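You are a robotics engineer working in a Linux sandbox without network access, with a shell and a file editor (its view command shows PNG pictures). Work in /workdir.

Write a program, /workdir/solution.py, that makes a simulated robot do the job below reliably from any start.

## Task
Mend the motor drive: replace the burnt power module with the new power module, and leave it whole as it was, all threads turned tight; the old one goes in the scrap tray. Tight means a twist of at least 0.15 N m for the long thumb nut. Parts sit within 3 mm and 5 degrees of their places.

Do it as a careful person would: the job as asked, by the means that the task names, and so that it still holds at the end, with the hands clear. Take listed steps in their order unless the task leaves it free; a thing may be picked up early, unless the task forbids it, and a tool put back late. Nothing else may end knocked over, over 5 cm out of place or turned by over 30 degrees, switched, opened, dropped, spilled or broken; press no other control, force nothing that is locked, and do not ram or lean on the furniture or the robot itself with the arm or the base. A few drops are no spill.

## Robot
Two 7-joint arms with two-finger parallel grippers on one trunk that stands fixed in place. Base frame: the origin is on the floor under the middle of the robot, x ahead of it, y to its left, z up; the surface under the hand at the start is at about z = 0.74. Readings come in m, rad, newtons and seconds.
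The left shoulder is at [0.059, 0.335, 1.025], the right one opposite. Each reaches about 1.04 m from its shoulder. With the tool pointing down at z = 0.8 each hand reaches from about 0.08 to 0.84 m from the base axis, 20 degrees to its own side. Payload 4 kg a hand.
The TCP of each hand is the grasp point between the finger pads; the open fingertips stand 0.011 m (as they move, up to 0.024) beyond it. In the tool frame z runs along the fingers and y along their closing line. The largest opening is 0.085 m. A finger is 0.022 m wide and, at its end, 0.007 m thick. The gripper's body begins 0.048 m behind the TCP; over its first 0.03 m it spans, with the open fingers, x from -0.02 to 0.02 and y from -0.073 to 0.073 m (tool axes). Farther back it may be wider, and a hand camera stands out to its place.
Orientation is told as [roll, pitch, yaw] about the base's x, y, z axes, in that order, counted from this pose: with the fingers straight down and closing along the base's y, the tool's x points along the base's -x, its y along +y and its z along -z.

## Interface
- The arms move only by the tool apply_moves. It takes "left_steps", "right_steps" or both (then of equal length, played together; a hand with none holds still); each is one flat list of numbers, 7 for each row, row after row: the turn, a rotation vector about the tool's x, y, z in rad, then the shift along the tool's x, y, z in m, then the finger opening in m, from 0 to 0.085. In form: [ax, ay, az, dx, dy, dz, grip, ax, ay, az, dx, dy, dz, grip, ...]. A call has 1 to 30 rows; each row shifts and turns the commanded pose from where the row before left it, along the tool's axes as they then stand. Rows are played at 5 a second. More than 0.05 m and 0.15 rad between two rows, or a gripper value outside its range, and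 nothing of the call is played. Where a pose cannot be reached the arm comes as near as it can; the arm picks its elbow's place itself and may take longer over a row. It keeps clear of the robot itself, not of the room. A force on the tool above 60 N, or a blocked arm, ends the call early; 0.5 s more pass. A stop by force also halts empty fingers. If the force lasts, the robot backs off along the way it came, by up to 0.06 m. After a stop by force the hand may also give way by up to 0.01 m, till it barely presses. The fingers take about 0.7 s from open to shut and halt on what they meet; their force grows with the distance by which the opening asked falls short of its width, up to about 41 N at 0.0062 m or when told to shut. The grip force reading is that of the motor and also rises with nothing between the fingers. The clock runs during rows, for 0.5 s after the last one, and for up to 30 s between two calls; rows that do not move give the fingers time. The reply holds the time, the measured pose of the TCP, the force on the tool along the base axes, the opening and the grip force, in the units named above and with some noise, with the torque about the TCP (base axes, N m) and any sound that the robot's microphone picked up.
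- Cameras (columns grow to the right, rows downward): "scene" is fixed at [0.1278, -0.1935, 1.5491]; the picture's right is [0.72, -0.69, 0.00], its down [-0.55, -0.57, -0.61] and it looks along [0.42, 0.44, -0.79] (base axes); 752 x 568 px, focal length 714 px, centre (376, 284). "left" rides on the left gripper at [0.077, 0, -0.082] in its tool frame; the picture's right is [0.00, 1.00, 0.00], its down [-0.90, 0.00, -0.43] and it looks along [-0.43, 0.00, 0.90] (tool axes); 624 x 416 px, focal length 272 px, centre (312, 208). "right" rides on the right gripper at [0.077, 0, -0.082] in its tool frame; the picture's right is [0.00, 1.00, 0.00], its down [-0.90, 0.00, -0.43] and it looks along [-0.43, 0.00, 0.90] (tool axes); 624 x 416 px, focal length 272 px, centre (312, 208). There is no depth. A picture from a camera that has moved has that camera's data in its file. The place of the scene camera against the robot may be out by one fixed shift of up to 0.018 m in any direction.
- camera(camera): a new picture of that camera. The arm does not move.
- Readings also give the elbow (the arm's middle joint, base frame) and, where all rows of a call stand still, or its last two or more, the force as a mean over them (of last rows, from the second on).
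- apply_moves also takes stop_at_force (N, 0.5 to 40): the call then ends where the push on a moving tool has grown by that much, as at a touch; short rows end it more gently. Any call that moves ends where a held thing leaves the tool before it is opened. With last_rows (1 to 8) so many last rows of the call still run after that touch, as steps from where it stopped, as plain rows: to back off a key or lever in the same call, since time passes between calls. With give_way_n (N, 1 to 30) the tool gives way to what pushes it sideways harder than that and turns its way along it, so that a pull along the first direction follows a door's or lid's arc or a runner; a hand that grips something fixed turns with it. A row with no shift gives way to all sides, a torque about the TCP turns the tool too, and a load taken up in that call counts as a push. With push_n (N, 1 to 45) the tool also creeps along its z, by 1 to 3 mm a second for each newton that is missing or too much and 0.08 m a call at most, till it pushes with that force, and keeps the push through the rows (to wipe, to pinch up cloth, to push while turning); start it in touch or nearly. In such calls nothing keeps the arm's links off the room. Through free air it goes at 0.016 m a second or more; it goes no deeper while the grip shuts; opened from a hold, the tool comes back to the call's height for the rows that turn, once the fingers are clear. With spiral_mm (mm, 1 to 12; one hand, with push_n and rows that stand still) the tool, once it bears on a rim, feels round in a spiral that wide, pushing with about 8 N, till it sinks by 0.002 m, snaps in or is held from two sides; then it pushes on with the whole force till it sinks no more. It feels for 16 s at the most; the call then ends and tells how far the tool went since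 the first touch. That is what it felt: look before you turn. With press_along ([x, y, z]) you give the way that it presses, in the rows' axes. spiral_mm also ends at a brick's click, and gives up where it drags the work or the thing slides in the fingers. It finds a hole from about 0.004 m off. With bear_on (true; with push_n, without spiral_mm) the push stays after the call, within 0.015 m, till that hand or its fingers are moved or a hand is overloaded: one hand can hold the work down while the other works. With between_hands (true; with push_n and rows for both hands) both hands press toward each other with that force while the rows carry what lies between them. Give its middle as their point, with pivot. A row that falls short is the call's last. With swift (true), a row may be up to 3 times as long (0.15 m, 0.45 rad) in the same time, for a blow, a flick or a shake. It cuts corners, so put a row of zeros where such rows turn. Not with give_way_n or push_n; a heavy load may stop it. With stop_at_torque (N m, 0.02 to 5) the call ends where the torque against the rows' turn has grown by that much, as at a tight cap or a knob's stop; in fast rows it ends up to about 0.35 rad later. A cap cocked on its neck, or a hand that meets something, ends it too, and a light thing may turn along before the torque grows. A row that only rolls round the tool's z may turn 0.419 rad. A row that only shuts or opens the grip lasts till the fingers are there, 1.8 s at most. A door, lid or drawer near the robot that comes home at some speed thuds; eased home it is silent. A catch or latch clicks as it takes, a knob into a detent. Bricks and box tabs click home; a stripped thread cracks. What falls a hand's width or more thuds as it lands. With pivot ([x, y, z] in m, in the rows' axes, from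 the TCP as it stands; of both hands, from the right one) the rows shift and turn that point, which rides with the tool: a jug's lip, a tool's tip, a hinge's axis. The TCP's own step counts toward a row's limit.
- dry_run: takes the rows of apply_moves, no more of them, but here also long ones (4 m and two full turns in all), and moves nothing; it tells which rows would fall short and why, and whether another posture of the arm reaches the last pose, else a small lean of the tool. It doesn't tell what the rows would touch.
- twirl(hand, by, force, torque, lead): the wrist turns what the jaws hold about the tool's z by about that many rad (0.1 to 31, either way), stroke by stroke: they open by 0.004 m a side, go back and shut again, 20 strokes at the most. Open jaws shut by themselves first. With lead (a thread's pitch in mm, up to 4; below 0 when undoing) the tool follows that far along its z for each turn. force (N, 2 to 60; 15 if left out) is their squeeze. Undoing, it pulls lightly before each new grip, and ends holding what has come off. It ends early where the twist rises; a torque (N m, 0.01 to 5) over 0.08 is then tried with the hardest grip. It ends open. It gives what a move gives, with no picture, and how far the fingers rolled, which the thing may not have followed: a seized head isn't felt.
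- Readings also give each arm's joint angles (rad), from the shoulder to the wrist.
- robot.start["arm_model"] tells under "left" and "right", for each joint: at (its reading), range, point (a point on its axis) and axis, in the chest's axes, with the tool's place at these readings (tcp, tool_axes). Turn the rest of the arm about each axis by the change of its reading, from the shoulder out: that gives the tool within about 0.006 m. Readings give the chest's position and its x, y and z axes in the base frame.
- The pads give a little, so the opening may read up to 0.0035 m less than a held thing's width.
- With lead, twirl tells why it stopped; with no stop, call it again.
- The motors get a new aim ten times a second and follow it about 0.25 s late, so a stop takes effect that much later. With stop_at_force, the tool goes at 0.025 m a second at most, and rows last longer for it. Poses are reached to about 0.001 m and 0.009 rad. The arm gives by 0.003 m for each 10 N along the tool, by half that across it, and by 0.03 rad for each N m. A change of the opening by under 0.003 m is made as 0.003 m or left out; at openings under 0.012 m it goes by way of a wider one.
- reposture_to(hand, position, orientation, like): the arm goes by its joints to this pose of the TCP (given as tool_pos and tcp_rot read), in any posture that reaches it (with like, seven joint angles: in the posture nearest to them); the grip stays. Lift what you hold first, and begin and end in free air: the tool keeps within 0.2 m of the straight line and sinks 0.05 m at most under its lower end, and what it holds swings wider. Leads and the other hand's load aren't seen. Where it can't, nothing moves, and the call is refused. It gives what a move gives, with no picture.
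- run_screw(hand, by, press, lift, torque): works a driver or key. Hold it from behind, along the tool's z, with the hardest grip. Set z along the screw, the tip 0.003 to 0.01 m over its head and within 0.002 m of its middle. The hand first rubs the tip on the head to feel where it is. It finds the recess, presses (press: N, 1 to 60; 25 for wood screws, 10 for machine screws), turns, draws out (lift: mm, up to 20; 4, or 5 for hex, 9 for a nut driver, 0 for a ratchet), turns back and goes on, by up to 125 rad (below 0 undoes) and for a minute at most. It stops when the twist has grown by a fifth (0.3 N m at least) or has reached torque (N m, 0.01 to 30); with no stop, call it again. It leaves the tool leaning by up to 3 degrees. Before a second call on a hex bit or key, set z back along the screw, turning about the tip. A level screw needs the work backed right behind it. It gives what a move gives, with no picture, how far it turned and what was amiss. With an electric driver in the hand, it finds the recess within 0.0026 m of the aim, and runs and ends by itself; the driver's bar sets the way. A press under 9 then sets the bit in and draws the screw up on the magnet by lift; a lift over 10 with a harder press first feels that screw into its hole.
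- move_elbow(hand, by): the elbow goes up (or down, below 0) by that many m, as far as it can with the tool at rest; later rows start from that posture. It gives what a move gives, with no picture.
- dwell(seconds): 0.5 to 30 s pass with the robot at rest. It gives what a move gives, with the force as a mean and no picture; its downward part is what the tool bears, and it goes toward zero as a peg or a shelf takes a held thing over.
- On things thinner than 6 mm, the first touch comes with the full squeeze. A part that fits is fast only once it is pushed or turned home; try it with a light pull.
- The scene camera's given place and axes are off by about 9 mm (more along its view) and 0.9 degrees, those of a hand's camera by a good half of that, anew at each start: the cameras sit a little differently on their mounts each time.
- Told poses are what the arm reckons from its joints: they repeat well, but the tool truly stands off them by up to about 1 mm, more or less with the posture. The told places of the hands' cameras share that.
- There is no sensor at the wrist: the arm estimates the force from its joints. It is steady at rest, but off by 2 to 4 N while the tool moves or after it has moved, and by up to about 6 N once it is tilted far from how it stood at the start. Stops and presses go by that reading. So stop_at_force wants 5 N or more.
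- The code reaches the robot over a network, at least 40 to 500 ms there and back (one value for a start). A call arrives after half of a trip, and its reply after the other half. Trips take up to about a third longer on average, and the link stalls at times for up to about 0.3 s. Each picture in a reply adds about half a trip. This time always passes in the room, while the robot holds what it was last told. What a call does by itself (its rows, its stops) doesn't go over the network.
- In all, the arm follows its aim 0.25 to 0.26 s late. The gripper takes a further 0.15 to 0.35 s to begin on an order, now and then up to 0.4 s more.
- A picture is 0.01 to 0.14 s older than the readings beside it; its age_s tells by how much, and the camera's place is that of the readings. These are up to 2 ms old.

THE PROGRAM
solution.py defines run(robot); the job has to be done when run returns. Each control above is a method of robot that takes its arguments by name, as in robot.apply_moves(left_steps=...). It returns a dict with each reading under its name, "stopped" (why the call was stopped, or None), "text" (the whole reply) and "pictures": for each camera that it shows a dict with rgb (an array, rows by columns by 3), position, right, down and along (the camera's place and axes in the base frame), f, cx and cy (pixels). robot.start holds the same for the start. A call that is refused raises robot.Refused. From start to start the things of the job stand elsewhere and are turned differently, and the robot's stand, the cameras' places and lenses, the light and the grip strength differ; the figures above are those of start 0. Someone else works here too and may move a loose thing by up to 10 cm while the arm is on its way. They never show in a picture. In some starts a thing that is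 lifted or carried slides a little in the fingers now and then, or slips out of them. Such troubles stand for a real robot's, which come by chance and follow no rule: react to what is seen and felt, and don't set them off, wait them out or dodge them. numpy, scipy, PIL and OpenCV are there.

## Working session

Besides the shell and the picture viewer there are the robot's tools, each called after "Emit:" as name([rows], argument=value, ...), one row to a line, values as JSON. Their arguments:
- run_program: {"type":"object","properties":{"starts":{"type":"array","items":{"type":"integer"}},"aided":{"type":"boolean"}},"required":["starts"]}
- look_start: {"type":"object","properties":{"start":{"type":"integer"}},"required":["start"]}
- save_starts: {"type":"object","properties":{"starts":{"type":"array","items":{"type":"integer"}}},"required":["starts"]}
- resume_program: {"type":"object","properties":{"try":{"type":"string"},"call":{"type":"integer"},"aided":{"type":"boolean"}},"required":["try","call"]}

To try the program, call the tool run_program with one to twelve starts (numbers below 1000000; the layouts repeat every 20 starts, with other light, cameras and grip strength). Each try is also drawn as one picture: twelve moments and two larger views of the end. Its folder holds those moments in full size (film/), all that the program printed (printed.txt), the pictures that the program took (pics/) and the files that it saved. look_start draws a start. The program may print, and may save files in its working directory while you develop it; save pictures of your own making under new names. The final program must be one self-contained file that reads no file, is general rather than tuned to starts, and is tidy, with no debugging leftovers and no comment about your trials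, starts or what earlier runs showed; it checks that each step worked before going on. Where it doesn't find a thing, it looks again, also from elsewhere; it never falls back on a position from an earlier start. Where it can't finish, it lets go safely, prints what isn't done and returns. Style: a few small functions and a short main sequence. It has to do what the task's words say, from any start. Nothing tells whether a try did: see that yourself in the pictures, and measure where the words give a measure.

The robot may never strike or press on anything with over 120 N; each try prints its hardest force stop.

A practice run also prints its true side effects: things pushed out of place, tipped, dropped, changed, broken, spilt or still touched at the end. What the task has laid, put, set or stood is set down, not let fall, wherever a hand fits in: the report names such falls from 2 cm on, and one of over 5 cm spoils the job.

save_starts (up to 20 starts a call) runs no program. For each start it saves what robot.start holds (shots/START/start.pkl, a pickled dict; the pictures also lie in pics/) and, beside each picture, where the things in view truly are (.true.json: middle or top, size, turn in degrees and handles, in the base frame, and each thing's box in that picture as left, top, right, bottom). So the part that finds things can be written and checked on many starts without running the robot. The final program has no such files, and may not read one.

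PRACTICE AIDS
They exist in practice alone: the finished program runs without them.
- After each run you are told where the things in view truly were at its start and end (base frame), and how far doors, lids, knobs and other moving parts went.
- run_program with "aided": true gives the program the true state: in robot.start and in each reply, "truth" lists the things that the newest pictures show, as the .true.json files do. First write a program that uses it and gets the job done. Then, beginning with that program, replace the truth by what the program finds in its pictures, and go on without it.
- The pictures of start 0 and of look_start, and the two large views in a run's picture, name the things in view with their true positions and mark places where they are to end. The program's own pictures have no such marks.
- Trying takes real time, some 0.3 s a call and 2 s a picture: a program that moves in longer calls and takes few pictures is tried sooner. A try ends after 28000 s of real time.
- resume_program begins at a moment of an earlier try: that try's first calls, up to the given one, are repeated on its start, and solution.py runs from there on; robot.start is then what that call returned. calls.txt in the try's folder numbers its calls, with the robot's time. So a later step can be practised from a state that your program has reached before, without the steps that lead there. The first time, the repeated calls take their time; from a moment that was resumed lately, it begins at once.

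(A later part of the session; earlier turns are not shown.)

```bash
cd /workdir; cat src/a_shapes.py src/b_vision.py
```

```text
"""Replace the burnt power module of the motor drive with the new one.

Things are found by their colours, then placed exactly by fitting models of their edges to the
pictures of the hand cameras. Poses are 4 x 4 matrices in metres; shapes are given in millimetres.
A thing's frame lies in the middle of its foot. A hand's frame lies in its TCP, with z up the
fingers, y along their closing line and the camera towards -x.
"""
import re
from contextlib import suppress
from itertools import product

import cv2
import numpy as np
from numpy.linalg import inv, norm
from scipy.ndimage import distance_transform_edt
from scipy.spatial.distance import cdist
from scipy.spatial.transform import Rotation

MM = 0.001
BENCH = 0.74
NEAREST, FARTHEST = 0.27, 0.69
TRAVEL_HEIGHT = 0.87
CLEARANCE = 0.016
THREAD_PITCH_MM = 0.8
LEAD = THREAD_PITCH_MM * MM / (2 * np.pi)
TIGHT_TWIST = 0.28
UPRIGHT = np.radians(8)
MOST_LEAN = np.radians(60)
GOOD_SCORE, FAIR_SCORE = 0.35, 0.25
MOST_STEPS = 40


class Mishap(Exception):
    """A step went wrong and may be tried again."""


class Failure(Exception):
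    """The job cannot be finished."""


# ---------------------------------------------------------------- geometry

def pose(shift=(0, 0, 0), turn=(0, 0, 0)):
    T = np.eye(4)
    T[:3, :3], T[:3, 3] = Rotation.from_rotvec(turn).as_matrix(), shift
    return T


def level(point, yaw=0.0):
    return pose(point, (0, 0, yaw))


def spin(angle):
    return pose(turn=(0, 0, angle))


def pitch(angle):
    return pose(turn=(0, angle, 0))


def raised(T, by):
    return pose((0, 0, by)) @ T


def mapped(T, points):
    return np.asarray(points) @ T[:3, :3].T + T[:3, 3]


def turn_of(T):
    return Rotation.from_matrix(T[:3, :3]).as_rotvec()


def heading(T):
    return np.arctan2(-T[0, 1], T[1, 1])


def tilt(T):
    return np.arccos(np.clip(T[2, 2], -1, 1))


def upright(T):
    return level(T[:3, 3], heading(T))


def distance(A, B):
    return norm(A[:3, 3] - B[:3, 3])


def wrap(angle):
    return (angle + np.pi) % (2 * np.pi) - np.pi


def unit(v):
    return v / (norm(v, axis=-1, keepdims=True) + 1e-12)


class Prism:
    """A convex solid. Each row of edges is a point, a direction and the two faces' normals."""

    def __init__(self, outline, low, high):
        outline = np.array(outline, float) * MM
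        rings = [np.c_[outline, np.full(len(outline), z * MM)] for z in (low, high)]
        sides = unit(np.cross(np.roll(rings[0], -1, 0) - rings[0], (0, 0, 1)))
        self.corners = np.vstack(rings)
        self.normals = np.vstack([sides, (0, 0, -1), (0, 0, 1)])
        self.offsets = (self.corners @ self.normals.T).max(0)
        lines = [(*self.corners[i::len(outline)], sides[i - 1], sides[i]) for i in range(len(outline))]
        lines += [(ring[i - 1], ring[i], sides[i - 1], cap)
                  for ring, cap in zip(rings, self.normals[-2:]) for i in range(len(outline))]
        self.edges = np.array([(point, unit(b - a), *faces) for a, b, *faces in lines for point
                               in np.linspace(a, b, 2 * round(norm(b - a) / (3 * MM)) + 1)[1::2]])

    def contains(self, points):
        return (points @ self.normals.T < self.offsets).all(1)

    def blocks(self, eye, points):
        """Which of the points it hides from the eye."""
        rate = (points - eye) @ self.normals.T + 1e-12
        crossing = (self.offsets - 0.2 * MM - self.normals @ eye) / rate
        enter, leave = np.where(rate < 0, crossing, 0).max(1), np.where(rate > 0, crossing, 1).min(1)
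        return enter < np.minimum(leave, 1)


def box(length, width, low, high, x=0, y=0):
    corners = np.array([(1, 1), (-1, 1), (-1, -1), (1, -1)]) * (length, width) / 2
    return Prism(corners + (x, y), low, high)


def rod(diameter, low, high, x=0, y=0):
    angles = np.linspace(0, 2 * np.pi, max(8, round(diameter * 1.5)), endpoint=False)
    return Prism(np.c_[np.cos(angles), np.sin(angles)] * diameter / 2 + (x, y), low, high)


def blank(prism):
    """The solid without its edges, for where these do not show in pictures."""
    prism.edges = prism.edges[:0]
    return prism


def finger_length(opening):
    """How far the fingertips stand beyond the TCP."""
    return 0.0243 - 2.5 * (opening - 0.011) ** 2


def hand_shape(opening):
    half, tip = opening / 2 / MM, -finger_length(opening) / MM
    return [box(50, 150, 62, 110)] + [part for side in (1, -1) for part in (
        box(23, 9, tip - 1, tip + 40, y=side * (half + 3.5)),
        box(26, 12, tip + 10, tip + 45, y=side * (half + 10)),
        box(38, 44, tip + 40, tip + 80, y=side * (half + 22)))]


def points_of(bodies):
    """Points along all the edges of these (shape, pose) pairs."""
    return np.vstack([mapped(T, prism.edges[:, 0]) for shape, T in bodies for prism in shape])


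BOARD = [box(159, 95, 2, 12), box(152, 88, 12, 13.4), box(54, 34, 13.4, 18.8), box(51, 31, 18.8, 18.9),
         *[rod(8.5, 13.4, 26.6, x, 35) for x in (-66, -53, 53, 66)],
         *[box(21.6, 9.6, 13.4, 24.6, x, -37) for x in (-61, 61)],
         *[part for x in (-44, 44) for part in (rod(9, 13.4, 29.2, x), rod(4.8, 29.2, 47, x))]]
MODULE = [box(57.5, 36.3, 5, 17.8), Prism([(28.9, 18.3), (19.8, 18.3), (28.9, 9.2)], 17.8, 17.9),
          Prism([(24.5, 6.5), (17, 14), (-24.5, 14), (-24.5, -14), (24.5, -14)], 0, 5)]
COOLER = [box(112, 44, 0, 4.7), blank(box(53.5, 43, 4.7, 27)), *[box(53.5, 0.1, 4.7, 27.2, y=y) for y in (-22, 22)],
          *[rod(6.3, 4.7, 4.8, x) for x in (-44, 44)]]
NUT = [rod(10.5, 0, 22.5), rod(25.2, 22.5, 33.8), rod(5.3, 33.8, 33.9)]
TRAY = [blank(box(106, 126, 0, 4)), *[box(0.1, 116, 25.5, 25.6, x=x) for x in (-55.3, 55.3)],
        *[box(96, 0.1, 25.5, 25.6, y=y) for y in (-65.3, 65.3)]]
WRIST_AND_CAMERA = [rod(100, 62, 300), box(70, 70, 60, 125, x=-80)]

SOCKET = pose((0, 0, 14.7 * MM))
COOLER_SEAT = pose((0, 0, 33.6 * MM))
STUDS = [pose((x * MM, 0, 38.8 * MM)) for x in (-44, 44)]
THREAD_LENGTH = 5 * MM
TRAY_FLOOR = pose((0, 0, 4 * MM))
FLOORS = (0, 16 * MM, 37 * MM, 60 * MM)


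# ---------------------------------------------------------------- vision

def colour_masks(rgb):
    """Sorts the pixels by their colour against that of the blue bench."""
    levels = np.log(cv2.blur(rgb, (3, 3)) + 8)
    r, g, b = levels.transpose(2, 0, 1)
    bluish = (b - r > 0.2) & (b - r < 0.8) & (b > g) & (g > r) & (b >= min(4.3, np.median(b)))
    r, g, b = (levels - np.median(levels[bluish] if bluish.any() else levels[0], 0)).transpose(2, 0, 1)
    warm, green = r - b, g - (r + b) / 2
    return dict(bench=(abs(warm) < 0.2) & (abs(green) < 0.05) & (g > -0.9) & (g < 0.4),
                red=r - g > 0.7, green=(green > 0.15) & (g > r),
                blue=(b > -1) & ((warm < -0.25) | (warm < 0.25) & (green < -0.05)),
                brown=(r - g > np.maximum(0.15, 0.36 + 0.15 * g)) & (r - g < 1) & (g - b > 0.1),
                black=(abs(r - g - 0.2) < 0.2) & (abs(g - b - 0.1) < 0.3) & (g < -0.5))


def hull(pixels):
    return cv2.convexHull(np.float32(pixels))[:, 0]


def centroid(polygon):
    moments = cv2.moments(polygon)
    return np.array([moments["m10"], moments["m01"]]) / (moments["m00"] + 1e-9)


def overlap(one, other):
    common = cv2.intersectConvexConvex(one, other)[0]
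    return common / (cv2.contourArea(one) + cv2.contourArea(other) - common)


class View:
    """A picture from a hand's camera; mount is the correction to the camera's told pose."""

    def __init__(self, picture, hand, mount):
        self.rgb = picture["rgb"].astype(np.float32)
        self.focal, self.centre = picture["f"], np.array([picture["cx"], picture["cy"]]) - 0.5
        self.told, self.hand, self.mount = camera_pose(picture), hand, mount
        self.masks = colour_masks(self.rgb)
        self.slopes = np.gradient(cv2.GaussianBlur(self.rgb, (0, 0), 0.8), axis=(1, 0))

    @property
    def camera(self):
        return self.told @ self.mount

    def pixels(self, points, nudge=np.eye(4)):
        local = mapped(inv(self.camera @ nudge), points)
        return self.centre + self.focal * local[..., :2] / np.maximum(local[..., 2:], 0.01)

    def point_at(self, pixel, height):
        ray = self.camera[:3, :3] @ np.r_[pixel - self.centre, self.focal]
        return self.camera[:3, 3] + ray * (height - self.camera[2, 3]) / min(ray[2], -1)

    def sample(self, image, points):
        """The image's values where the points show; 0 outside the picture."""
        pixels = np.float32(self.pixels(points)).reshape(len(points), -1, 2)
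        return cv2.remap(np.float32(image), pixels, None, cv2.INTER_LINEAR).reshape(points.shape[:-1])

    def silhouette(self, bodies):
        mask = np.zeros(self.rgb.shape[:2], np.uint8)
        for shape, T in bodies:
            for prism in shape:
                cv2.fillConvexPoly(mask, np.int32(hull(self.pixels(mapped(T, prism.corners))).round()), 1)
        return mask > 0

    def hidden(self, points, bodies):
        pixels = self.pixels(points)
        hidden = ((pixels < 2) | (pixels > np.array(self.rgb.shape[1::-1]) - 3)).any(1)
        for shape, T in [*bodies, self.hand]:
            eye, local = mapped(inv(T), self.camera[:3, 3]), mapped(inv(T), points)
            hidden |= np.any([prism.blocks(eye, local) for prism in shape], 0)
        return hidden

    def edges(self, bodies, others):
        """Points on the bodies' visible edges, and the edges' normals in the picture."""
        pairs = []
        for shape, T in bodies:
            edges = np.vstack([prism.edges for prism in shape])
            sight = mapped(inv(T), self.camera[:3, 3]) - edges[:, 0]
            facing = (np.einsum("ij,ikj->ik", sight, edges[:, 2:]) > 0).sum(1)
            sharp = (edges[:, 2] * edges[:, 3]).sum(1) < 0.5
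            edges = edges[(facing == 1) | (facing == 2) & sharp]
            pairs.append(mapped(T, [edges[:, 0], edges[:, 0] + MM * edges[:, 1]]))
        pairs = np.hstack(pairs)
        points, ahead = pairs[:, ~self.hidden(pairs[0], [*bodies, *others])]
        return points, unit(self.pixels(ahead) - self.pixels(points))[:, ::-1] * (1, -1)

    def matches(self, pixels, normals, blur):
        """How far along each normal the picture has an edge, and how sure that is (0 to 1)."""
        steps = np.arange(-3 * blur - 1, 3 * blur + 1.1, 0.5)
        grid = np.float32(pixels[:, None] + steps[:, None] * normals[:, None])
        gx, gy = (cv2.remap(slope, grid, None, cv2.INTER_CUBIC) for slope in self.slopes)
        nx, ny = normals.T[:, :, None, None]
        across, along = norm(gx * nx + gy * ny, axis=2), norm(gx * ny - gy * nx, axis=2)
        before, here, after = across[:, :-2], across[:, 1:-1], across[:, 2:]
        strength = (here - along[:, 1:-1] - 2).clip(0) * (here > before) * (here >= after)
        offsets = steps[1:-1] + ((after - before) / (2 * here - before - after + 1e-6)).clip(-1, 1) / 4
        weights = strength / (strength + 8) * np.exp(-0.5 * (offsets / blur) ** 2)
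        total = weights.sum(1)
        return (weights * offsets).sum(1) / (total + 1e-9), total / (total + 0.3)


def camera_pose(picture):
    axes = np.transpose([picture["right"], picture["down"], picture["along"]])
    return pose(picture["position"], Rotation.from_matrix(axes).as_rotvec())


def fit(bodies, views, spread, others=(), axes=np.eye(4), blur=6.0, slack=(0,) * 6):
    """The motion that lays the bodies' edges on those in the views, and the share that then match.

    spread tells how far they may shift along and turn about the axes; slack tells the same for
    the camera's mount, which is corrected in place.
    """
    frame = pose(points_of(bodies).mean(0), turn_of(axes))
    scale, x, support = np.r_[spread, slack], np.zeros(12), 0.0
    seen = [(view, *view.edges(bodies, others)) for view in views]

    def motion(x):
        return frame @ pose(x[:3] * scale[:3], x[3:6] * scale[3:6]) @ inv(frame)

    def nudge(x):
        return pose(x[6:9] * scale[6:9], x[9:] * scale[9:])

    for width in np.geomspace(blur, 0.7, 14):
        A, b, sure = np.eye(12), -x, []
        for view, points, normals in (entry for entry in seen if len(entry[1])):
            pixels = view.pixels(mapped(motion(x), points), nudge(x))
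            offsets, weights = view.matches(pixels, normals, width)
            J = np.zeros((12, len(points)))
            for i in np.flatnonzero(scale):
                y = x + 0.01 * np.eye(12)[i]
                J[i] = 100 * ((view.pixels(mapped(motion(y), points), nudge(y)) - pixels) * normals).sum(1)
            A, b = A + (J * weights) @ J.T / width ** 2, b + J @ (weights * offsets) / width ** 2
            sure += list(weights)
        x = x + np.linalg.solve(A, b) * (1.5 if width > 1 else 1)
        support = sum(sure) / (len(sure) + 10)
    views[0].mount[:] = views[0].mount @ nudge(x)
    return motion(x), support


def shares(views, body, *colours):
    """How much of the body shows each of these colours."""
    areas = [(view, view.silhouette([body]) & ~view.silhouette([view.hand])) for view in views]
    size = sum(area.sum() for _, area in areas) + 50
    return [sum(view.masks[colour][area].sum() for view, area in areas) / size for colour in colours]


def blobs(view, colour, known):
    """Outlines of patches of this colour, and of things that have some, beside the known bodies."""
    covered = view.silhouette([view.hand, *known])
    for mask in (view.masks[colour], ~view.masks["bench"]):
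        mask = cv2.morphologyEx(np.uint8(mask & ~covered), cv2.MORPH_OPEN, np.ones((2, 2)))
        mask = cv2.morphologyEx(mask, cv2.MORPH_CLOSE, np.ones((5, 5)))
        count, labels, stats, _ = cv2.connectedComponentsWithStats(mask)
        for label in range(1, count):
            if stats[label, cv2.CC_STAT_AREA] > 100 and view.masks[colour][labels == label].mean() > 0.1:
                yield hull(np.argwhere(labels == label)[:, ::-1])


def pose_in_blob(view, corners, attitude, floor, blob):
    """Stands the corners on the floor so that they show in the blob; gives the overlap and pose."""
    points = mapped(attitude, corners)
    shift = np.array([0, 0, floor - points[:, 2].min()])
    middle = points.mean(0) + shift
    aim = view.point_at(centroid(blob), middle[2])
    shift += aim - middle
    shift += aim - view.point_at(centroid(hull(view.pixels(points + shift))), middle[2])
    return overlap(hull(view.pixels(points + shift)), blob), pose(shift) @ attitude
```

```bash
cd /workdir; cat src/c_scene.py src/d_arm.py
```

```text
# ---------------------------------------------------------------- what stands where

# How far a fit may shift and turn a thing, along and about the axes of its carrier.
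RESTING = (0.005, 0.005, 0, 0, 0, 0.05)
ASKEW = (0.005, 0.005, 0.005, 0.1, 0.1, 0.1)
IN_HAND = (0.003, 0.001, 0.005, 0, 0, 0.01)

QUARTER_TURNS = [spin(k * np.pi / 2) for k in range(4)]
TILTS = [np.eye(4), *[turn @ pitch(0.45) @ inv(turn) for turn in QUARTER_TURNS]]
GRID_STEP = 0.01
GRID = np.stack(np.mgrid[0.1:0.85:GRID_STEP, -0.45:0.45:GRID_STEP, BENCH:BENCH + 1], -1)[:, :, 0]


class Thing:
    """Its pose is kept relative to its carrier: a hand, another thing, or None for the bench."""

    rests, middle = [np.eye(4)], 0.0

    def __init__(self, name, shape, colour, carrier=None, seat=None):
        self.name, self.shape, self.colour = name, shape, colour
        self.carrier, self.local, self.lost = carrier, seat, carrier is None
        self.corners = np.vstack([np.zeros(3), *[prism.corners for prism in shape]])
        self.radius = norm(self.corners[:, :2], axis=1).max()

    @property
    def pose(self):
        return self.carrier.pose @ self.local if self.carrier else self.local

    @property
    def known(self):
        return not self.lost and not getattr(self.carrier, "lost", False)

    def put(self, T, carrier):
        self.local = inv(carrier.pose) @ T if carrier else T
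        self.carrier, self.lost = carrier, False

    def lose(self, why):
        self.put(self.pose, None)
        self.lost = True
        return Mishap(f"the {self.name} {why}")

    def lowest(self, T):
        return mapped(T, self.corners)[:, 2].min()

    def centre(self, T):
        return mapped(T, (0, 0, self.middle))


class Part(Thing):
    """A thing to be handled.

    middle is the height over its foot at which it is gripped, entry how deep it sinks into its
    place on the drive, and rests are the ways it can lie, as turns in degrees.
    """

    def __init__(self, name, shape, colour, middle, entry, rests, carrier=None, seat=None):
        super().__init__(name, shape, colour, carrier, seat)
        self.middle, self.entry = middle, entry
        self.rests = [pose(turn=np.radians([*turn, 0])) for turn in [(0, 0), *rests]]

    def width(self, grasp):
        return np.ptp(self.corners @ grasp[:3, 1])

    def facing(self):
        """The hand's heading for gripping it: across its width, the camera where its top points."""
        x, y, up = self.pose[:3, :3].T
        across = y if abs(y[2]) < max(0.2, abs(x[2])) else x
        if self.shape is NUT and norm(up[:2]) > np.sin(UPRIGHT):
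            across = np.cross(up, (0, 0, 1))
        yaw = np.arctan2(-across[0], across[1])
        return yaw + np.pi * (up[:2] @ (np.cos(yaw), np.sin(yaw)) > np.sin(UPRIGHT))

    def grasp(self, yaw, lean=0.0):
        """The pose, in its own frame, of a hand that grips its middle and keeps off the floor."""
        hand = level(self.centre(self.pose), yaw) @ pitch(lean)
        across = mapped(inv(hand) @ self.pose, self.corners)[:, 1]
        width = np.ptp(across)
        hand = hand @ pose((0, across.min() + width / 2, finger_length(width) - 7.5 * MM))
        gap = points_of([(hand_shape(width), hand)])[:, 2].min() - self.lowest(self.pose)
        return inv(self.pose) @ raised(hand, max(0, 1.5 * MM - gap))

    def headings(self):
        """The hand's headings at which it fits between the fingers."""
        count = 12 if self.shape is NUT and abs(self.pose[2, 2]) > 0.9 else 4
        yaws = self.facing() + 2 * np.pi * np.arange(count) / count
        return [yaw for yaw in yaws if self.width(inv(self.pose) @ spin(yaw)) < 0.066]


def ranked(entries):
    return sorted(entries, key=lambda entry: -entry[0])


def best_of(fits):
    return max(fits, key=lambda entry: entry[0], default=(0.0, None))


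def corner_contrast(view, T):
    """How much the module's white corner outshines the face beside it."""
    corner = np.array([(27, 16, 18), (25, 16.5, 18), (27, 14, 18)]) * MM
    beside = np.array([(26, 6, 18), (21, 11, 18), (16, 16.5, 18)]) * MM
    return np.subtract(*view.sample(view.rgb[..., 0], mapped(T, [corner, beside])).mean(1))


class Scene:
    def __init__(self):
        faces = [(180, 0), (90, 0), (-90, 0), (0, 90), (0, -90)]
        self.drive = drive = Thing("motor drive", BOARD, "green")
        self.tray = Thing("scrap tray", TRAY, "red")
        self.new = Part("new power module", MODULE, "blue", 0.0114, 0.005, faces)
        self.burnt = Part("burnt power module", MODULE, "brown", 0.0114, 0.005, faces, drive, SOCKET)
        self.cooler = Part("cooler", COOLER, "black", 0.012, 0.015, faces[:3], drive, COOLER_SEAT)
        self.nuts = [Part("thumb nut", NUT, "red", 0.0281, 0.005, [(0, 73), (0, 90), (0, 180)], drive, stud)
                     for stud in STUDS]
        self.parts = [self.new, self.burnt, self.cooler, *self.nuts]
        self.things = [drive, self.tray, *self.parts]
        self.bare, self.tight = np.zeros(GRID.shape[:2], bool), False

    def around(self, thing):
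        """The bodies of the other things whose places are known, but for those that it carries."""
        return [(other.shape, other.pose) for other in self.things
                if other.known and thing not in (other, other.carrier)]

    def riders(self, thing, T):
        return [(other.shape, T @ other.local) for other in self.things if other.carrier is thing]

    def is_over(self, thing, point, margin):
        return thing.known and (abs(mapped(inv(thing.pose), point)) < thing.corners.max(0) + margin)[:2].all()

    def examine(self, thing, T, views, spread, blur):
        """Fits the thing, starting from pose T; gives a score (about 0.6 if right) and the pose."""
        axes = thing.carrier.pose if thing.carrier else np.eye(4)
        motion, support = fit([(thing.shape, T)], views, spread, self.around(thing) + self.riders(thing, T), axes, blur)
        bare = shares(views, (thing.shape, motion @ T), *{"bench", "green"} - {thing.colour})
        return support * (1 - sum(bare) ** 2), motion @ T

    def identify(self, thing, T, views, spread, blur):
        """The same, where the thing also has to be told from others by its colour and place."""
        score, T = self.examine(thing, T, views, spread, blur)
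        taken = any(shape is thing.shape and norm(thing.centre(T) - thing.centre(place)) < 0.015
                    for shape, place in self.around(thing))
        return score * min(1, shares(views, (thing.shape, T), thing.colour)[0] / 0.2) * (not taken), T

    def refit(self, thing, view, spread):
        """Updates the pose of a thing, and tells whether it is about where it was."""
        fits = [self.examine(thing, thing.pose, [view], spread, blur) for blur in (2, 6)]
        if distance(fits[1][1], thing.pose) > 2 * MM:
            fits.append(self.examine(thing, fits[1][1], [view], spread, 6))
        score, T = best_of(fits)
        seen = score > (FAIR_SCORE if distance(T, thing.pose) < 3 * MM else GOOD_SCORE)
        if seen:
            thing.put(T, thing.carrier)
        return seen

    def follow(self, thing, view):
        """The same for a thing that is not in the hand; it is a mishap if the thing has gone."""
        if not self.refit(thing, view, RESTING):
            raise thing.lose("is not where it was")
        if thing is self.new and not thing.carrier and tilt(thing.pose) < UPRIGHT:
            if corner_contrast(view, thing.pose @ spin(np.pi)) > corner_contrast(view, thing.pose) + 30:
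                thing.local = thing.local @ spin(np.pi)
                raise Mishap(f"the {thing.name} lies the other way round")

    def seat_score(self, part, seat, views):
        """How well the views agree with the part sitting in this place on the drive."""
        score, T = self.identify(part, self.drive.pose @ seat, views, RESTING, 2)
        return score * (distance(T, self.drive.pose @ seat) < 3 * MM)

    def free_seats(self, part):
        places = [(MODULE, SOCKET), (COOLER, COOLER_SEAT),
                  *[(NUT, raised(stud, THREAD_LENGTH / 2)) for stud in STUDS]]
        taken = [other.local for other in self.things if other.known and other.carrier is self.drive]
        return [seat for shape, seat in places if shape is part.shape and self.drive.known
                and all(distance(seat, local) > 4 * MM for local in taken)]

    def guesses(self, thing, view):
        """The best rough poses of the thing, on the bench or on the drive, that explain a blob in the view."""
        alike = [(other.shape, other.pose) for other in self.things if other.known and other.colour == thing.colour]
        corners = np.vstack([thing.corners, *[points_of([body])[::9] for body in self.riders(thing, np.eye(4))]])
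        found = []
        for blob, rest, height in product(blobs(view, thing.colour, alike), thing.rests, FLOORS):
            point = view.point_at(centroid(blob), BENCH + height + 0.01)
            if self.is_over(self.drive, point, 0.03 if height else -0.01) == bool(height):
                tries = [pose_in_blob(view, corners, spin(yaw) @ rest, BENCH + height, blob)
                         for yaw in np.radians(range(0, 360, 15))]
                found += [(*entry, ASKEW if height else RESTING) for entry in ranked(tries)[:3] if entry[0] > 0.5]
        return ranked(found)[:12]

    def vary(self, thing, T, views, spread, turns):
        """The best fit after one of these turns about the thing's centre."""
        about = pose(thing.centre(T))
        fits = [self.identify(thing, about @ turn @ inv(about) @ T, views, spread, 6) for turn in turns]
        before = T if thing.local is None else thing.pose
        return max(fits, key=lambda entry: entry[0] + 0.01 * entry[1][:2, 0] @ before[:2, 0])

    def matches(self, thing, views):
        """Scores and poses for the thing at rest on the bench and, held to be less likely, lying askew."""
        fits = ranked((*self.identify(thing, T, views, spread, 10), spread)
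                      for view in views for _, T, spread in self.guesses(thing, view))
        for _, T, _ in [entry for entry in fits if entry[2] is RESTING][:1]:
            yield self.vary(thing, T, views, RESTING, QUARTER_TURNS)
        for score, T, _ in fits[:2] if isinstance(thing, Part) and len(views) > 1 else []:
            for turns in (TILTS, QUARTER_TURNS, TILTS):
                score, T = self.vary(thing, T, views, ASKEW, turns)
            yield score - 0.06, T

    def search(self, thing, views):
        """Looks for a lost thing all over the views, and tells whether it was found."""
        score, T = best_of(self.matches(thing, views))
        seated, seat = best_of((self.seat_score(thing, seat, views), seat) for seat in self.free_seats(thing))
        if seated > max(GOOD_SCORE, score - 0.05):
            thing.put(self.drive.pose @ seat, self.drive)
        elif score > GOOD_SCORE:
            scrapped = thing is self.burnt and self.is_over(self.tray, thing.centre(T), -0.02)
            thing.put(T, self.tray if scrapped else None)
        return thing.known

    def free_spots(self, part, handy):
        """Places with bare bench round them, best first: roomy, handy and near the drive."""
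        free = np.uint8(self.bare)
        for body in self.around(part):
            cells = (points_of([body])[:, :2] - GRID[0, 0, :2]) / GRID_STEP
            cv2.fillConvexPoly(free, np.int32(hull(cells[:, ::-1]).round()), 0)
        room = distance_transform_edt(np.pad(free, 1))[1:-1, 1:-1] * GRID_STEP - part.radius
        merit = np.minimum(room, 0.06) + 0.02 * handy - 0.03 * norm(GRID - self.drive.pose[:3, 3], axis=2)
        roomy = (room > 0.015) & (GRID[..., 0] > 0.28)
        return GRID[roomy][np.argsort(-merit[roomy])][::5]

    def has_room(self, part, hand, opening):
        """Whether a hand at this pose keeps clear of all but the part."""
        points = mapped(inv(hand), points_of(self.around(part)))
        return not any(prism.contains(points).any() for prism in hand_shape(opening) + WRIST_AND_CAMERA)

    def skyline(self, part, goal):
        """The height of the tallest thing beside the part's way to the goal."""
        points = points_of(self.around(part))
        way = np.linspace(part.pose[:2, 3], goal[:2, 3], 30)
        return points[cdist(points[:, :2], way).min(1) < part.radius + 0.02, 2].max(initial=BENCH)


# ---------------------------------------------------------------- the arms

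class Arm:
    def __init__(self, robot, side):
        self.robot, self.side, self.sign = robot, side, 1 if side == "left" else -1
        self.shoulder = np.array([0.06, 0.335 * self.sign])
        self.opening, self.load, self.mount, self.calibrated = 0.085, None, np.eye(4), False
        self.note(robot.start)
        self.lens = inv(self.pose) @ camera_pose(robot.start["pictures"][side])

    def note(self, reply):
        """Takes in the readings, and notices if what the hand held is gone."""
        turn = Rotation.from_euler("xyz", reply[f"{self.side}_tcp_rot"]).as_rotvec()
        self.pose = pose(reply[f"{self.side}_tool_pos"], turn)
        self.width, self.wrist = reply[f"{self.side}_width"], reply[f"{self.side}_joint angles"][6]
        if self.load and (self.width < 0.008 or "left the tool" in (reply["stopped"] or "")):
            part, self.load = self.load, None
            raise part.lose("slipped out of the fingers")
        return reply

    def view(self, picture=None):
        picture = picture or self.robot.camera(camera=self.side)["pictures"][self.side]
        self.pose = camera_pose(picture) @ inv(self.lens)
        return View(picture, (hand_shape(self.width), self.pose), self.mount)

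    def span(self, point):
        return norm(point[..., :2] - self.shoulder, axis=-1)

    def stretch(self, point):
        """0 if the point lies in the middle of the arm's reach, 1 if at its inner or outer end."""
        return abs(2 * self.span(point) - NEAREST - FARTHEST) / (FARTHEST - NEAREST)

    def bearing(self, point):
        return np.arctan2(*(point[:2] - self.shoulder)[::-1])

    def wrist_at(self, T):
        """The last joint's angle at this pose; 0, mid range, with the camera on the far side."""
        return wrap(np.pi - self.sign * (heading(T) - self.bearing(T[:3, 3])))

    def strain(self, T):
        """How hard this pose is to reach; above 1, too hard."""
        return max(abs(self.wrist_at(T)) / 2.6, self.stretch(mapped(T, (0, 0, 0.31))))

    def path(self, goal, step):
        """Poses on the straight way to the goal, turning the way round that the wrist allows."""
        swing = wrap(heading(goal) - heading(self.pose))
        if abs(swing) > 0.1:
            wanted = (self.sign * (self.wrist - self.wrist_at(goal))
                      + self.bearing(goal[:3, 3]) - self.bearing(self.pose[:3, 3]))
            swing = wanted + wrap(swing - wanted)
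        shift, attitude = goal[:3, 3] - self.pose[:3, 3], pose(turn=turn_of(self.pose))
        lean = turn_of(inv(level(shift, swing) @ attitude) @ goal)
        count = int(max(norm(shift) / step, (abs(swing) + norm(lean)) / 0.14)) + 1
        return [level(self.pose[:3, 3] + shift * t, swing * t) @ attitude @ pose(turn=lean * t)
                for t in np.linspace(0, 1, count + 1)]

    def play(self, steps, **options):
        """Plays these motions of the hand's frame, and tells whether something stopped them."""
        rows = [[*turn_of(step) * (-1, 1, -1), *step[:3, 3] * (-1, 1, -1), self.opening] for step in steps]
        for first in range(0, len(rows), 30):
            flat = np.ravel(rows[first:first + 30]).tolist()
            reply = self.note(self.robot.apply_moves(**{f"{self.side}_steps": flat}, **options))
            if "out of reach" in reply["text"]:
                raise Mishap(f"the {self.side} arm fell short")
            if reply["stopped"]:
                return True
        return False

    def touches(self, goal, step=0.002, force=5):
        """Moves gently towards the goal, and tells whether it met something."""
        path = self.path(goal, step)
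        return self.play([inv(a) @ b for a, b in zip(path, path[1:])], stop_at_force=force)

    def move(self, goal):
        path = self.path(goal, 0.02 if self.load else 0.04)
        if self.play([inv(a) @ b for a, b in zip(path, path[1:])] + [np.eye(4)]):
            raise Mishap(f"the {self.side} arm was stopped")

    def rise(self, height):
        if self.pose[2, 3] < height - 2 * MM:
            self.move(raised(self.pose, height - self.pose[2, 3]))

    def travel(self, goal, height=TRAVEL_HEIGHT):
        """Goes to a pose over the goal, with the hand upright and this high at least on the way."""
        self.rise(height)
        goal = raised(goal, max(0, height - goal[2, 3]))
        if tilt(self.pose) > UPRIGHT:
            self.move(upright(self.pose))
        if tilt(goal) > UPRIGHT:
            self.move(upright(goal))
        self.move(goal)

    def jaws(self, opening):
        self.opening = min(opening, 0.085)
        self.play([np.eye(4)])

    def release(self):
        self.load = None
        if self.opening == 0:
            self.jaws(self.width + CLEARANCE)

    def twirl(self, by, force, torque):
        """Turns a nut; gives the angle that the fingers rolled, and why they stopped."""
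        lead = THREAD_PITCH_MM * np.sign(by)
        reply = self.note(self.robot.twirl(hand=self.side, by=by, force=force, torque=torque, lead=lead))
        self.opening = 0 if reply[f"{self.side}_gripper_force"] > 5 else self.width
        rolled = re.search(r"rolled: (-?[\d.]+)", reply["text"])
        return float(rolled[1]) if rolled else 0.0, reply["stopped"] or ""

    def roll(self, **options):
        """Turns the hand a little clockwise, and gives the twist against that."""
        row = [0, 0, 0.07, 0, 0, 0, self.opening]
        reply = self.note(self.robot.apply_moves(**{f"{self.side}_steps": row}, **options))
        return reply[f"{self.side}_torque"][2]

    def feels_tight(self):
        """Tries the nut between the open fingers, with a light push that keeps the drive from turning."""
        opening, idle = self.opening, np.mean([self.roll() for _ in range(4)])
        self.jaws(0)
        tight = any(self.roll(push_n=8) - idle > TIGHT_TWIST for _ in range(12))
        self.jaws(opening)
        return tight

    def park(self):
        """Takes the hand clear of the work, with the arm in its plain posture."""
        self.rise(TRAVEL_HEIGHT + 0.05)
        place = np.array([0.42, 0.48 * self.sign, 1.0])
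        yaw = self.bearing(place) + np.pi
        self.note(self.robot.reposture_to(hand=self.side, position=place.tolist(), orientation=[0, 0, wrap(yaw)],
                                          like=[-0.38, 0.3, 0, 1.6, 0, 1.25, 0]))
```

```bash
cd /workdir; cat src/e_job.py
```

```text
# ---------------------------------------------------------------- handling

class Worker:
    """Works with one arm at a time; the other one is parked."""

    def __init__(self, robot):
        self.scene = Scene()
        self.arms = [Arm(robot, side) for side in ("right", "left")]

    def switch(self, arm):
        if arm is not self.arm and not self.arm.load:
            self.arm.park()
            self.arm = arm

    def choose_arm(self, point):
        if self.arm.stretch(point) > 0.8:
            self.switch(min(self.arms, key=lambda arm: arm.stretch(point)))

    # ------------------------------------------------------------ looking

    def look(self):
        view = self.arm.view()
        self.scene.bare |= view.sample(view.masks["bench"], GRID) > 0.5
        return view

    def look_over(self, point, turn=0.0, height=TRAVEL_HEIGHT, lean=0.0):
        arm = self.arm
        span = np.clip(arm.span(point), NEAREST, FARTHEST - 0.3 * (height - TRAVEL_HEIGHT + lean))
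        place = arm.shoulder + span * unit(point[:2] - arm.shoulder)
        arm.travel(level((*place, height), arm.bearing(place) + np.pi + turn) @ pitch(lean))
        return self.look()

    def look_round(self, point, height):
        self.choose_arm(point)
        return [self.look_over(point, turn, height) for turn in (-1.8, 0, 1.8)]

    def find(self, thing):
        """Looks for a lost thing, first where it last was, then all over the bench."""
        lookouts = [(np.array(point), 1.0) for point in product((0.5, 0.35, 0.65), (-0.12, 0.12))]
        if thing.local is not None:
            lookouts.insert(0, (thing.pose[:3, 3], 0.89))
        for point, height in lookouts:
            if self.scene.search(thing, self.look_round(point, height)):
                thing.lost = norm(thing.pose[:3, 3] - self.arm.pose[:3, 3]) > 0.16
                if thing.known or self.scene.search(thing, self.look_round(thing.pose[:3, 3], 0.89)):
                    return
        raise Failure(f"the {thing.name} is nowhere to be seen")

    def calibrate(self, arm):
        """Learns how the hand's camera sits on its mount, from several views of the whole drive."""
        drive = self.scene.drive
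        self.switch(arm)
        views = [self.look_over(drive.pose[:3, 3], turn, lean=lean)
                 for turn, lean in ((-2, 0), (0, 0.3), (0, 0), (2, 0))]
        arm.mount[:] = np.eye(4)
        for blur in (12, 4):
            whole = [(drive.shape, drive.pose), *self.scene.riders(drive, drive.pose)]
            motion, _ = fit(whole, views, RESTING, blur=blur, slack=(0.004,) * 3 + (0.008,) * 3)
            drive.put(motion @ drive.pose, None)
        for view in views:
            self.scene.follow(drive, view)
        self.look_over(drive.pose[:3, 3], height=1.0)
        arm.calibrated = True

    def survey(self):
        """Checks both cameras, then takes a closer look at the tray and the new module."""
        for arm in self.arms:
            if not arm.calibrated:
                self.calibrate(arm)
        for thing in (self.scene.tray, self.scene.new):
            thing.lost = True
            self.find(thing)

    def follow(self, part):
        """Takes a new look at a part that is not in the hand."""
        self.scene.follow(part.carrier or part, self.look())

    def verify(self, part):
        """Makes sure that a part which was let go is where it should be."""
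        scene, view = self.scene, self.look()
        if part.carrier is not scene.drive:
            return scene.follow(part, view)
        scene.follow(scene.drive, view)
        if scene.seat_score(part, part.local, [view]) < GOOD_SCORE:
            raise part.lose("does not sit in its place")

    # ------------------------------------------------------------ picking and placing

    def approach(self, part, grasp):
        """Lowers the open fingers round the part, watching it all the way."""
        arm = self.arm
        arm.rise(TRAVEL_HEIGHT)
        arm.jaws(part.width(grasp) + CLEARANCE)
        arm.travel(part.pose @ grasp)
        self.follow(part)
        arm.move(raised(part.pose @ grasp, 0.035))
        self.follow(part)
        if arm.touches(part.pose @ grasp, step=0.005, force=8):
            raise (part.carrier or part).lose("was met too early")
        self.follow(part)
        if distance(arm.pose, part.pose @ grasp) > 4 * MM:
            raise Mishap(f"the {part.name} has moved")
        arm.move(part.pose @ grasp)

    def pick(self, part, grasp):
        arm = self.arm
        if part.shape is NUT and part.carrier:
            self.unscrew(part)
            part.put(arm.pose @ inv(grasp), None)
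        else:
            self.approach(part, grasp)
            arm.jaws(0)
        if abs(arm.width - part.width(grasp)) > 6 * MM:
            raise part.lose("was missed")
        part.put(part.pose, arm)
        arm.load = part

    def carry(self, part, goal):
        """Takes the held part over its goal, no higher than the things on its way call for."""
        arm, hand = self.arm, goal @ inv(part.local)
        floor = max(self.scene.skyline(part, goal), part.lowest(goal) + part.entry)
        height = floor + 0.012 + arm.pose[2, 3] - part.lowest(part.pose)
        if max(tilt(hand), tilt(arm.pose)) > UPRIGHT:
            height = max(height, floor + 0.07)
        arm.rise(height)
        self.scene.refit(part, self.look(), IN_HAND)
        arm.travel(goal @ inv(part.local), height)

    def line_up(self, part, target, seat, height):
        """Holds the part this high over its seat, as seen in the pictures."""
        tolerance = 0.4 * MM if target is self.scene.drive else 3 * MM
        for _ in range(4):
            view = self.look()
            self.scene.refit(part, view, IN_HAND)
            if target:
                self.scene.follow(target, view)
            wanted = raised(placed(target, seat), height)
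            shift, turn = wanted[:3, 3] - part.pose[:3, 3], turn_of(inv(wanted) @ part.pose)
            if abs(shift[2]) < 2 * MM and norm(shift[:2]) < tolerance and norm(turn) < 0.015:
                return
            self.arm.move(wanted @ inv(part.local))

    def lower(self, part, target, seat):
        """Lowers the held part till it bears on something, and tells whether that is its seat."""
        arm, height = self.arm, part.entry + 0.007
        self.line_up(part, target, seat, height)
        touched = arm.touches(raised(arm.pose, -height - 0.007))
        self.scene.refit(part, self.look(), IN_HAND)
        gap = part.pose[2, 3] - placed(target, seat)[2, 3]
        if touched and abs(gap) < (2.3 * MM if target is self.scene.drive else 15 * MM):
            return True
        arm.move(raised(arm.pose, height))
        return False

    def place(self, part, target, seat):
        """Sets the held part on its seat, given in the target's frame, and lets go."""
        arm = self.arm
        self.carry(part, placed(target, seat))
        if not any(self.lower(part, target, seat) for _ in range(3)):
            self.scene.bare &= norm(GRID - part.pose[:3, 3], axis=2) > part.radius + 0.02
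            if part is self.scene.new:
                part.local = part.local @ spin(np.pi)
            raise Mishap(f"the {part.name} does not go into its place")
        goal = placed(target, seat)
        if target is not self.scene.drive:
            goal = pose((*part.pose[:2, 3], goal[2, 3]), turn_of(goal))
        part.put(goal, target)
        arm.release()
        arm.move(raised(arm.pose, 0.035))

    def can_hold(self, part, T, arm, grasp):
        """Whether the arm reaches the part at pose T with this grasp, and the hand has room there."""
        return arm.strain(T @ grasp) < 1 and self.scene.has_room(part, T @ grasp, part.width(grasp) + CLEARANCE)

    def holds(self, part):
        """Each arm and grasp that can take the part, with a turn towards upright; best first."""
        def effort(hold):
            arm, (grasp, turn, cost) = hold
            return cost + arm.strain(part.pose @ grasp) + 0.5 * (arm is not self.arm) + 20 * part.width(grasp)

        turn = min(tilt(part.pose), np.pi / 2)
        grasps = [(part.grasp(yaw, min(0, MOST_LEAN - turn)), turn, -9) for yaw in part.headings()
                  if tilt(pitch(turn) @ spin(-yaw) @ part.pose) < tilt(part.pose) - max(UPRIGHT, 0.6 * turn)]
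        grasps += [(part.grasp(yaw) @ pose((x * MM, 0, z * MM)), 0, abs(x) + z)
                   for yaw, x, z in product(part.headings(), (0, -7, 7), (0, 4, 8))]
        for arm, (grasp, turn, _) in sorted(product(self.arms, grasps), key=effort):
            if self.can_hold(part, part.pose, arm, grasp):
                yield arm, grasp, turn

    def way_aside(self, part):
        """An arm, a grasp and a goal on the bench, with room there to stand the part up if need be."""
        spots = self.scene.free_spots(part, sum(arm.stretch(GRID) < 0.75 for arm in self.arms))
        for arm, grasp, turn in [(self.arm, inv(part.local), 0)] if self.arm.load else self.holds(part):
            here = level(part.centre(part.pose), heading(part.pose @ grasp) if turn else part.facing())
            for spot in spots[:60]:
                there = level(spot, arm.bearing(spot) + arm.sign * np.pi / 2)
                goal = there @ pitch(turn) @ inv(here) @ part.pose
                goal = upright(goal) if tilt(goal) < UPRIGHT else goal
                goal = raised(goal, BENCH - part.lowest(goal))
                leaning = raised(there, 0.02) @ pitch(MOST_LEAN - np.pi / 2)
                if self.can_hold(part, goal, arm, grasp) and (
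                        tilt(goal) < MOST_LEAN / 2 or self.scene.has_room(part, leaning, 0.085)):
                    return arm, grasp, goal
        raise Failure(f"there is no way to move the {part.name}")

    def set_aside(self, part):
        (arm, grasp, goal), standing = self.way_aside(part), tilt(part.pose) < UPRIGHT
        if not arm.load:
            self.switch(arm)
            self.pick(part, grasp)
        self.place(part, None, goal)
        if standing:
            self.verify(part)
        else:
            part.lost = True
            self.find(part)

    def install(self, part, target, seat, symmetry=1):
        """Puts a part in its place, or first on the bench if the hand cannot take it there as it lies."""
        def effort(option):
            arm, grasp, seat = option
            strains = [arm.strain(T @ grasp) for T in (part.pose, target.pose @ seat)]
            return max(strains) + 0.1 * sum(strains) + 0.3 * (arm is not self.arm) + 30 * part.width(grasp)

        seats = [seat @ spin(2 * np.pi * k / symmetry) for k in range(symmetry)]
        for arm, grasp, seat in sorted(product(self.arms, map(part.grasp, part.headings()), seats), key=effort):
            if all(self.can_hold(part, T, arm, grasp) for T in (part.pose, target.pose @ seat)):
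                self.switch(arm)
                self.pick(part, grasp)
                self.place(part, target, seat)
                return self.verify(part)
        self.set_aside(part)

    # ------------------------------------------------------------ threads

    def reach_for_nut(self, nut, height):
        """Puts the open fingers round a nut on its stud, the TCP this high over the bench."""
        point = np.r_[nut.pose[:2, 3], BENCH + height]
        if norm(self.arm.pose[:3, 3] - point) < 0.01:
            self.follow(nut)
            self.arm.move(level((*nut.pose[:2, 3], BENCH + height), heading(self.arm.pose)))
        else:
            self.choose_arm(point)
            hands = [level(point, heading(self.scene.drive.pose) + yaw) for yaw in (0, np.pi)]
            self.approach(nut, inv(nut.pose) @ min(hands, key=lambda hand: abs(self.arm.wrist_at(hand))))

    def turn_nut(self, nut, by, force, torque):
        """One spell of turning, with the fingers clear of the cooler's fins; tells why it ended."""
        self.reach_for_nut(nut, 0.087 + max(by, 0) * LEAD)
        rolled, stop = self.arm.twirl(by, force, torque)
        rise = 0 if by > 0 and "torque" in stop else np.clip(rise_of(nut) - rolled * LEAD, 0, THREAD_LENGTH)
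        nut.local = raised(nut.local, rise - rise_of(nut))
        return stop

    def unscrew(self, nut):
        if not any("come off" in self.turn_nut(nut, -16, 20, 0.6) for _ in range(6)):
            raise Failure("a thumb nut does not come off its stud")

    def run_down(self, nut):
        """Screws a nut down almost to the cooler, which one tight nut alone would lever up."""
        for _ in range(5):
            if rise_of(nut) > 1.5 * MM:
                self.turn_nut(nut, min(16, (rise_of(nut) - 0.8 * MM) / LEAD), 15, 0.2)
        self.arm.move(raised(self.arm.pose, 0.035))
        self.verify(nut)

    def tighten(self, nut):
        for _ in range(5):
            if rise_of(nut) < 0.1 * MM:
                self.arm.rise(TRAVEL_HEIGHT)
                self.reach_for_nut(nut, 0.0905)
                if self.arm.feels_tight():
                    return
            self.turn_nut(nut, 14, 15, 0.2)
        self.set_aside(nut)
        raise Mishap("a thumb nut did not get tight")

    def finish(self):
        """Tightens the nuts, tries the first one again, and takes a last look at the whole."""
        scene = self.scene
        for nut in (scene.nuts[1], *scene.nuts):
            self.tighten(nut)
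        for part in (*scene.nuts, scene.cooler):
            self.look_over(part.pose[:3, 3])
            self.verify(part)
        scene.tight = True

    def recover(self):
        """Takes the hand up, finds what is lost, and sets down what the hand holds."""
        arm = self.arm
        if not arm.load:
            arm.release()
        arm.rise(TRAVEL_HEIGHT)
        for thing in self.scene.things:
            if thing.lost:
                self.find(thing)
        if arm.load:
            self.set_aside(arm.load)

    def begin(self, start):
        """Takes what the first pictures show, and parks both arms."""
        for arm in self.arms:
            view = arm.view(start["pictures"][arm.side])
            for thing in self.scene.things:
                if thing.lost:
                    self.scene.search(thing, [view])
            arm.park()

    def withdraw(self):
        """Lowers what the hand still holds till it bears on something, lets go and parks the arm."""
        arm, part = self.arm, self.arm.load
        with suppress(Mishap, arm.robot.Refused):
            if part:
                arm.touches(raised(arm.pose, BENCH - part.lowest(part.pose) - 5 * MM), step=0.005)
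        with suppress(Mishap, arm.robot.Refused):
            arm.release()
            arm.park()


# ---------------------------------------------------------------- the job

def placed(target, seat):
    return target.pose @ seat if target else seat


def rise_of(nut):
    """How far a nut on its stud stands over its seat."""
    return nut.local[2, 3] - STUDS[0][2, 3]


def next_step(worker):
    """Does the next thing that the job needs, going by where the parts are now."""
    scene, drive = worker.scene, worker.scene.drive
    fitted = [part for part in (*scene.nuts, scene.cooler) if part.carrier is drive]
    high = [nut for nut in scene.nuts if nut in fitted and rise_of(nut) > 1.5 * MM]
    loose = [nut for nut in scene.nuts if nut not in fitted]
    fallen = [part for part in scene.parts
              if not part.carrier and (tilt(part.pose) > UPRIGHT or part.pose[2, 3] > BENCH + 3 * MM)]
    if not all(arm.calibrated for arm in worker.arms):
        worker.survey()
    elif fallen:
        worker.set_aside(max(fallen, key=lambda part: part.lowest(part.pose)))
    elif fitted and not (scene.new.carrier is drive and scene.cooler in fitted):
        worker.set_aside(fitted[0])
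    elif scene.burnt.carrier is not scene.tray:
        worker.install(scene.burnt, scene.tray, TRAY_FLOOR, symmetry=4)
    elif scene.new.carrier is not drive:
        worker.install(scene.new, drive, SOCKET)
    elif scene.cooler not in fitted:
        worker.install(scene.cooler, drive, COOLER_SEAT)
    elif high:
        worker.run_down(high[0])
    elif loose:
        stud = max(STUDS, key=lambda stud: min(distance(stud, part.local) for part in fitted))
        worker.install(loose[0], drive, raised(stud, THREAD_LENGTH), symmetry=4)
    else:
        worker.finish()


def not_done(scene):
    aims = {"scrap the burnt module": scene.burnt.carrier is scene.tray,
            "put in the new module": scene.new.carrier is scene.drive,
            "put back the cooler and tighten its nuts": scene.tight}
    return [aim for aim, done in aims.items() if not done]


def work(worker):
    troubled = True
    for _ in range(MOST_STEPS):
        try:
            if troubled:
                worker.recover()
            troubled = False
            next_step(worker)
        except Mishap as mishap:
            troubled = True
            print(f"Trying again: {mishap}.")
        if not not_done(worker.scene):
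            return


def run(robot):
    worker = Worker(robot)
    try:
        worker.begin(robot.start)
        work(worker)
    except (Failure, robot.Refused) as failure:
        print(f"Stopped: {failure}.")
    worker.withdraw()
    for aim in not_done(worker.scene):
        print(f"Not done: {aim}.")
```

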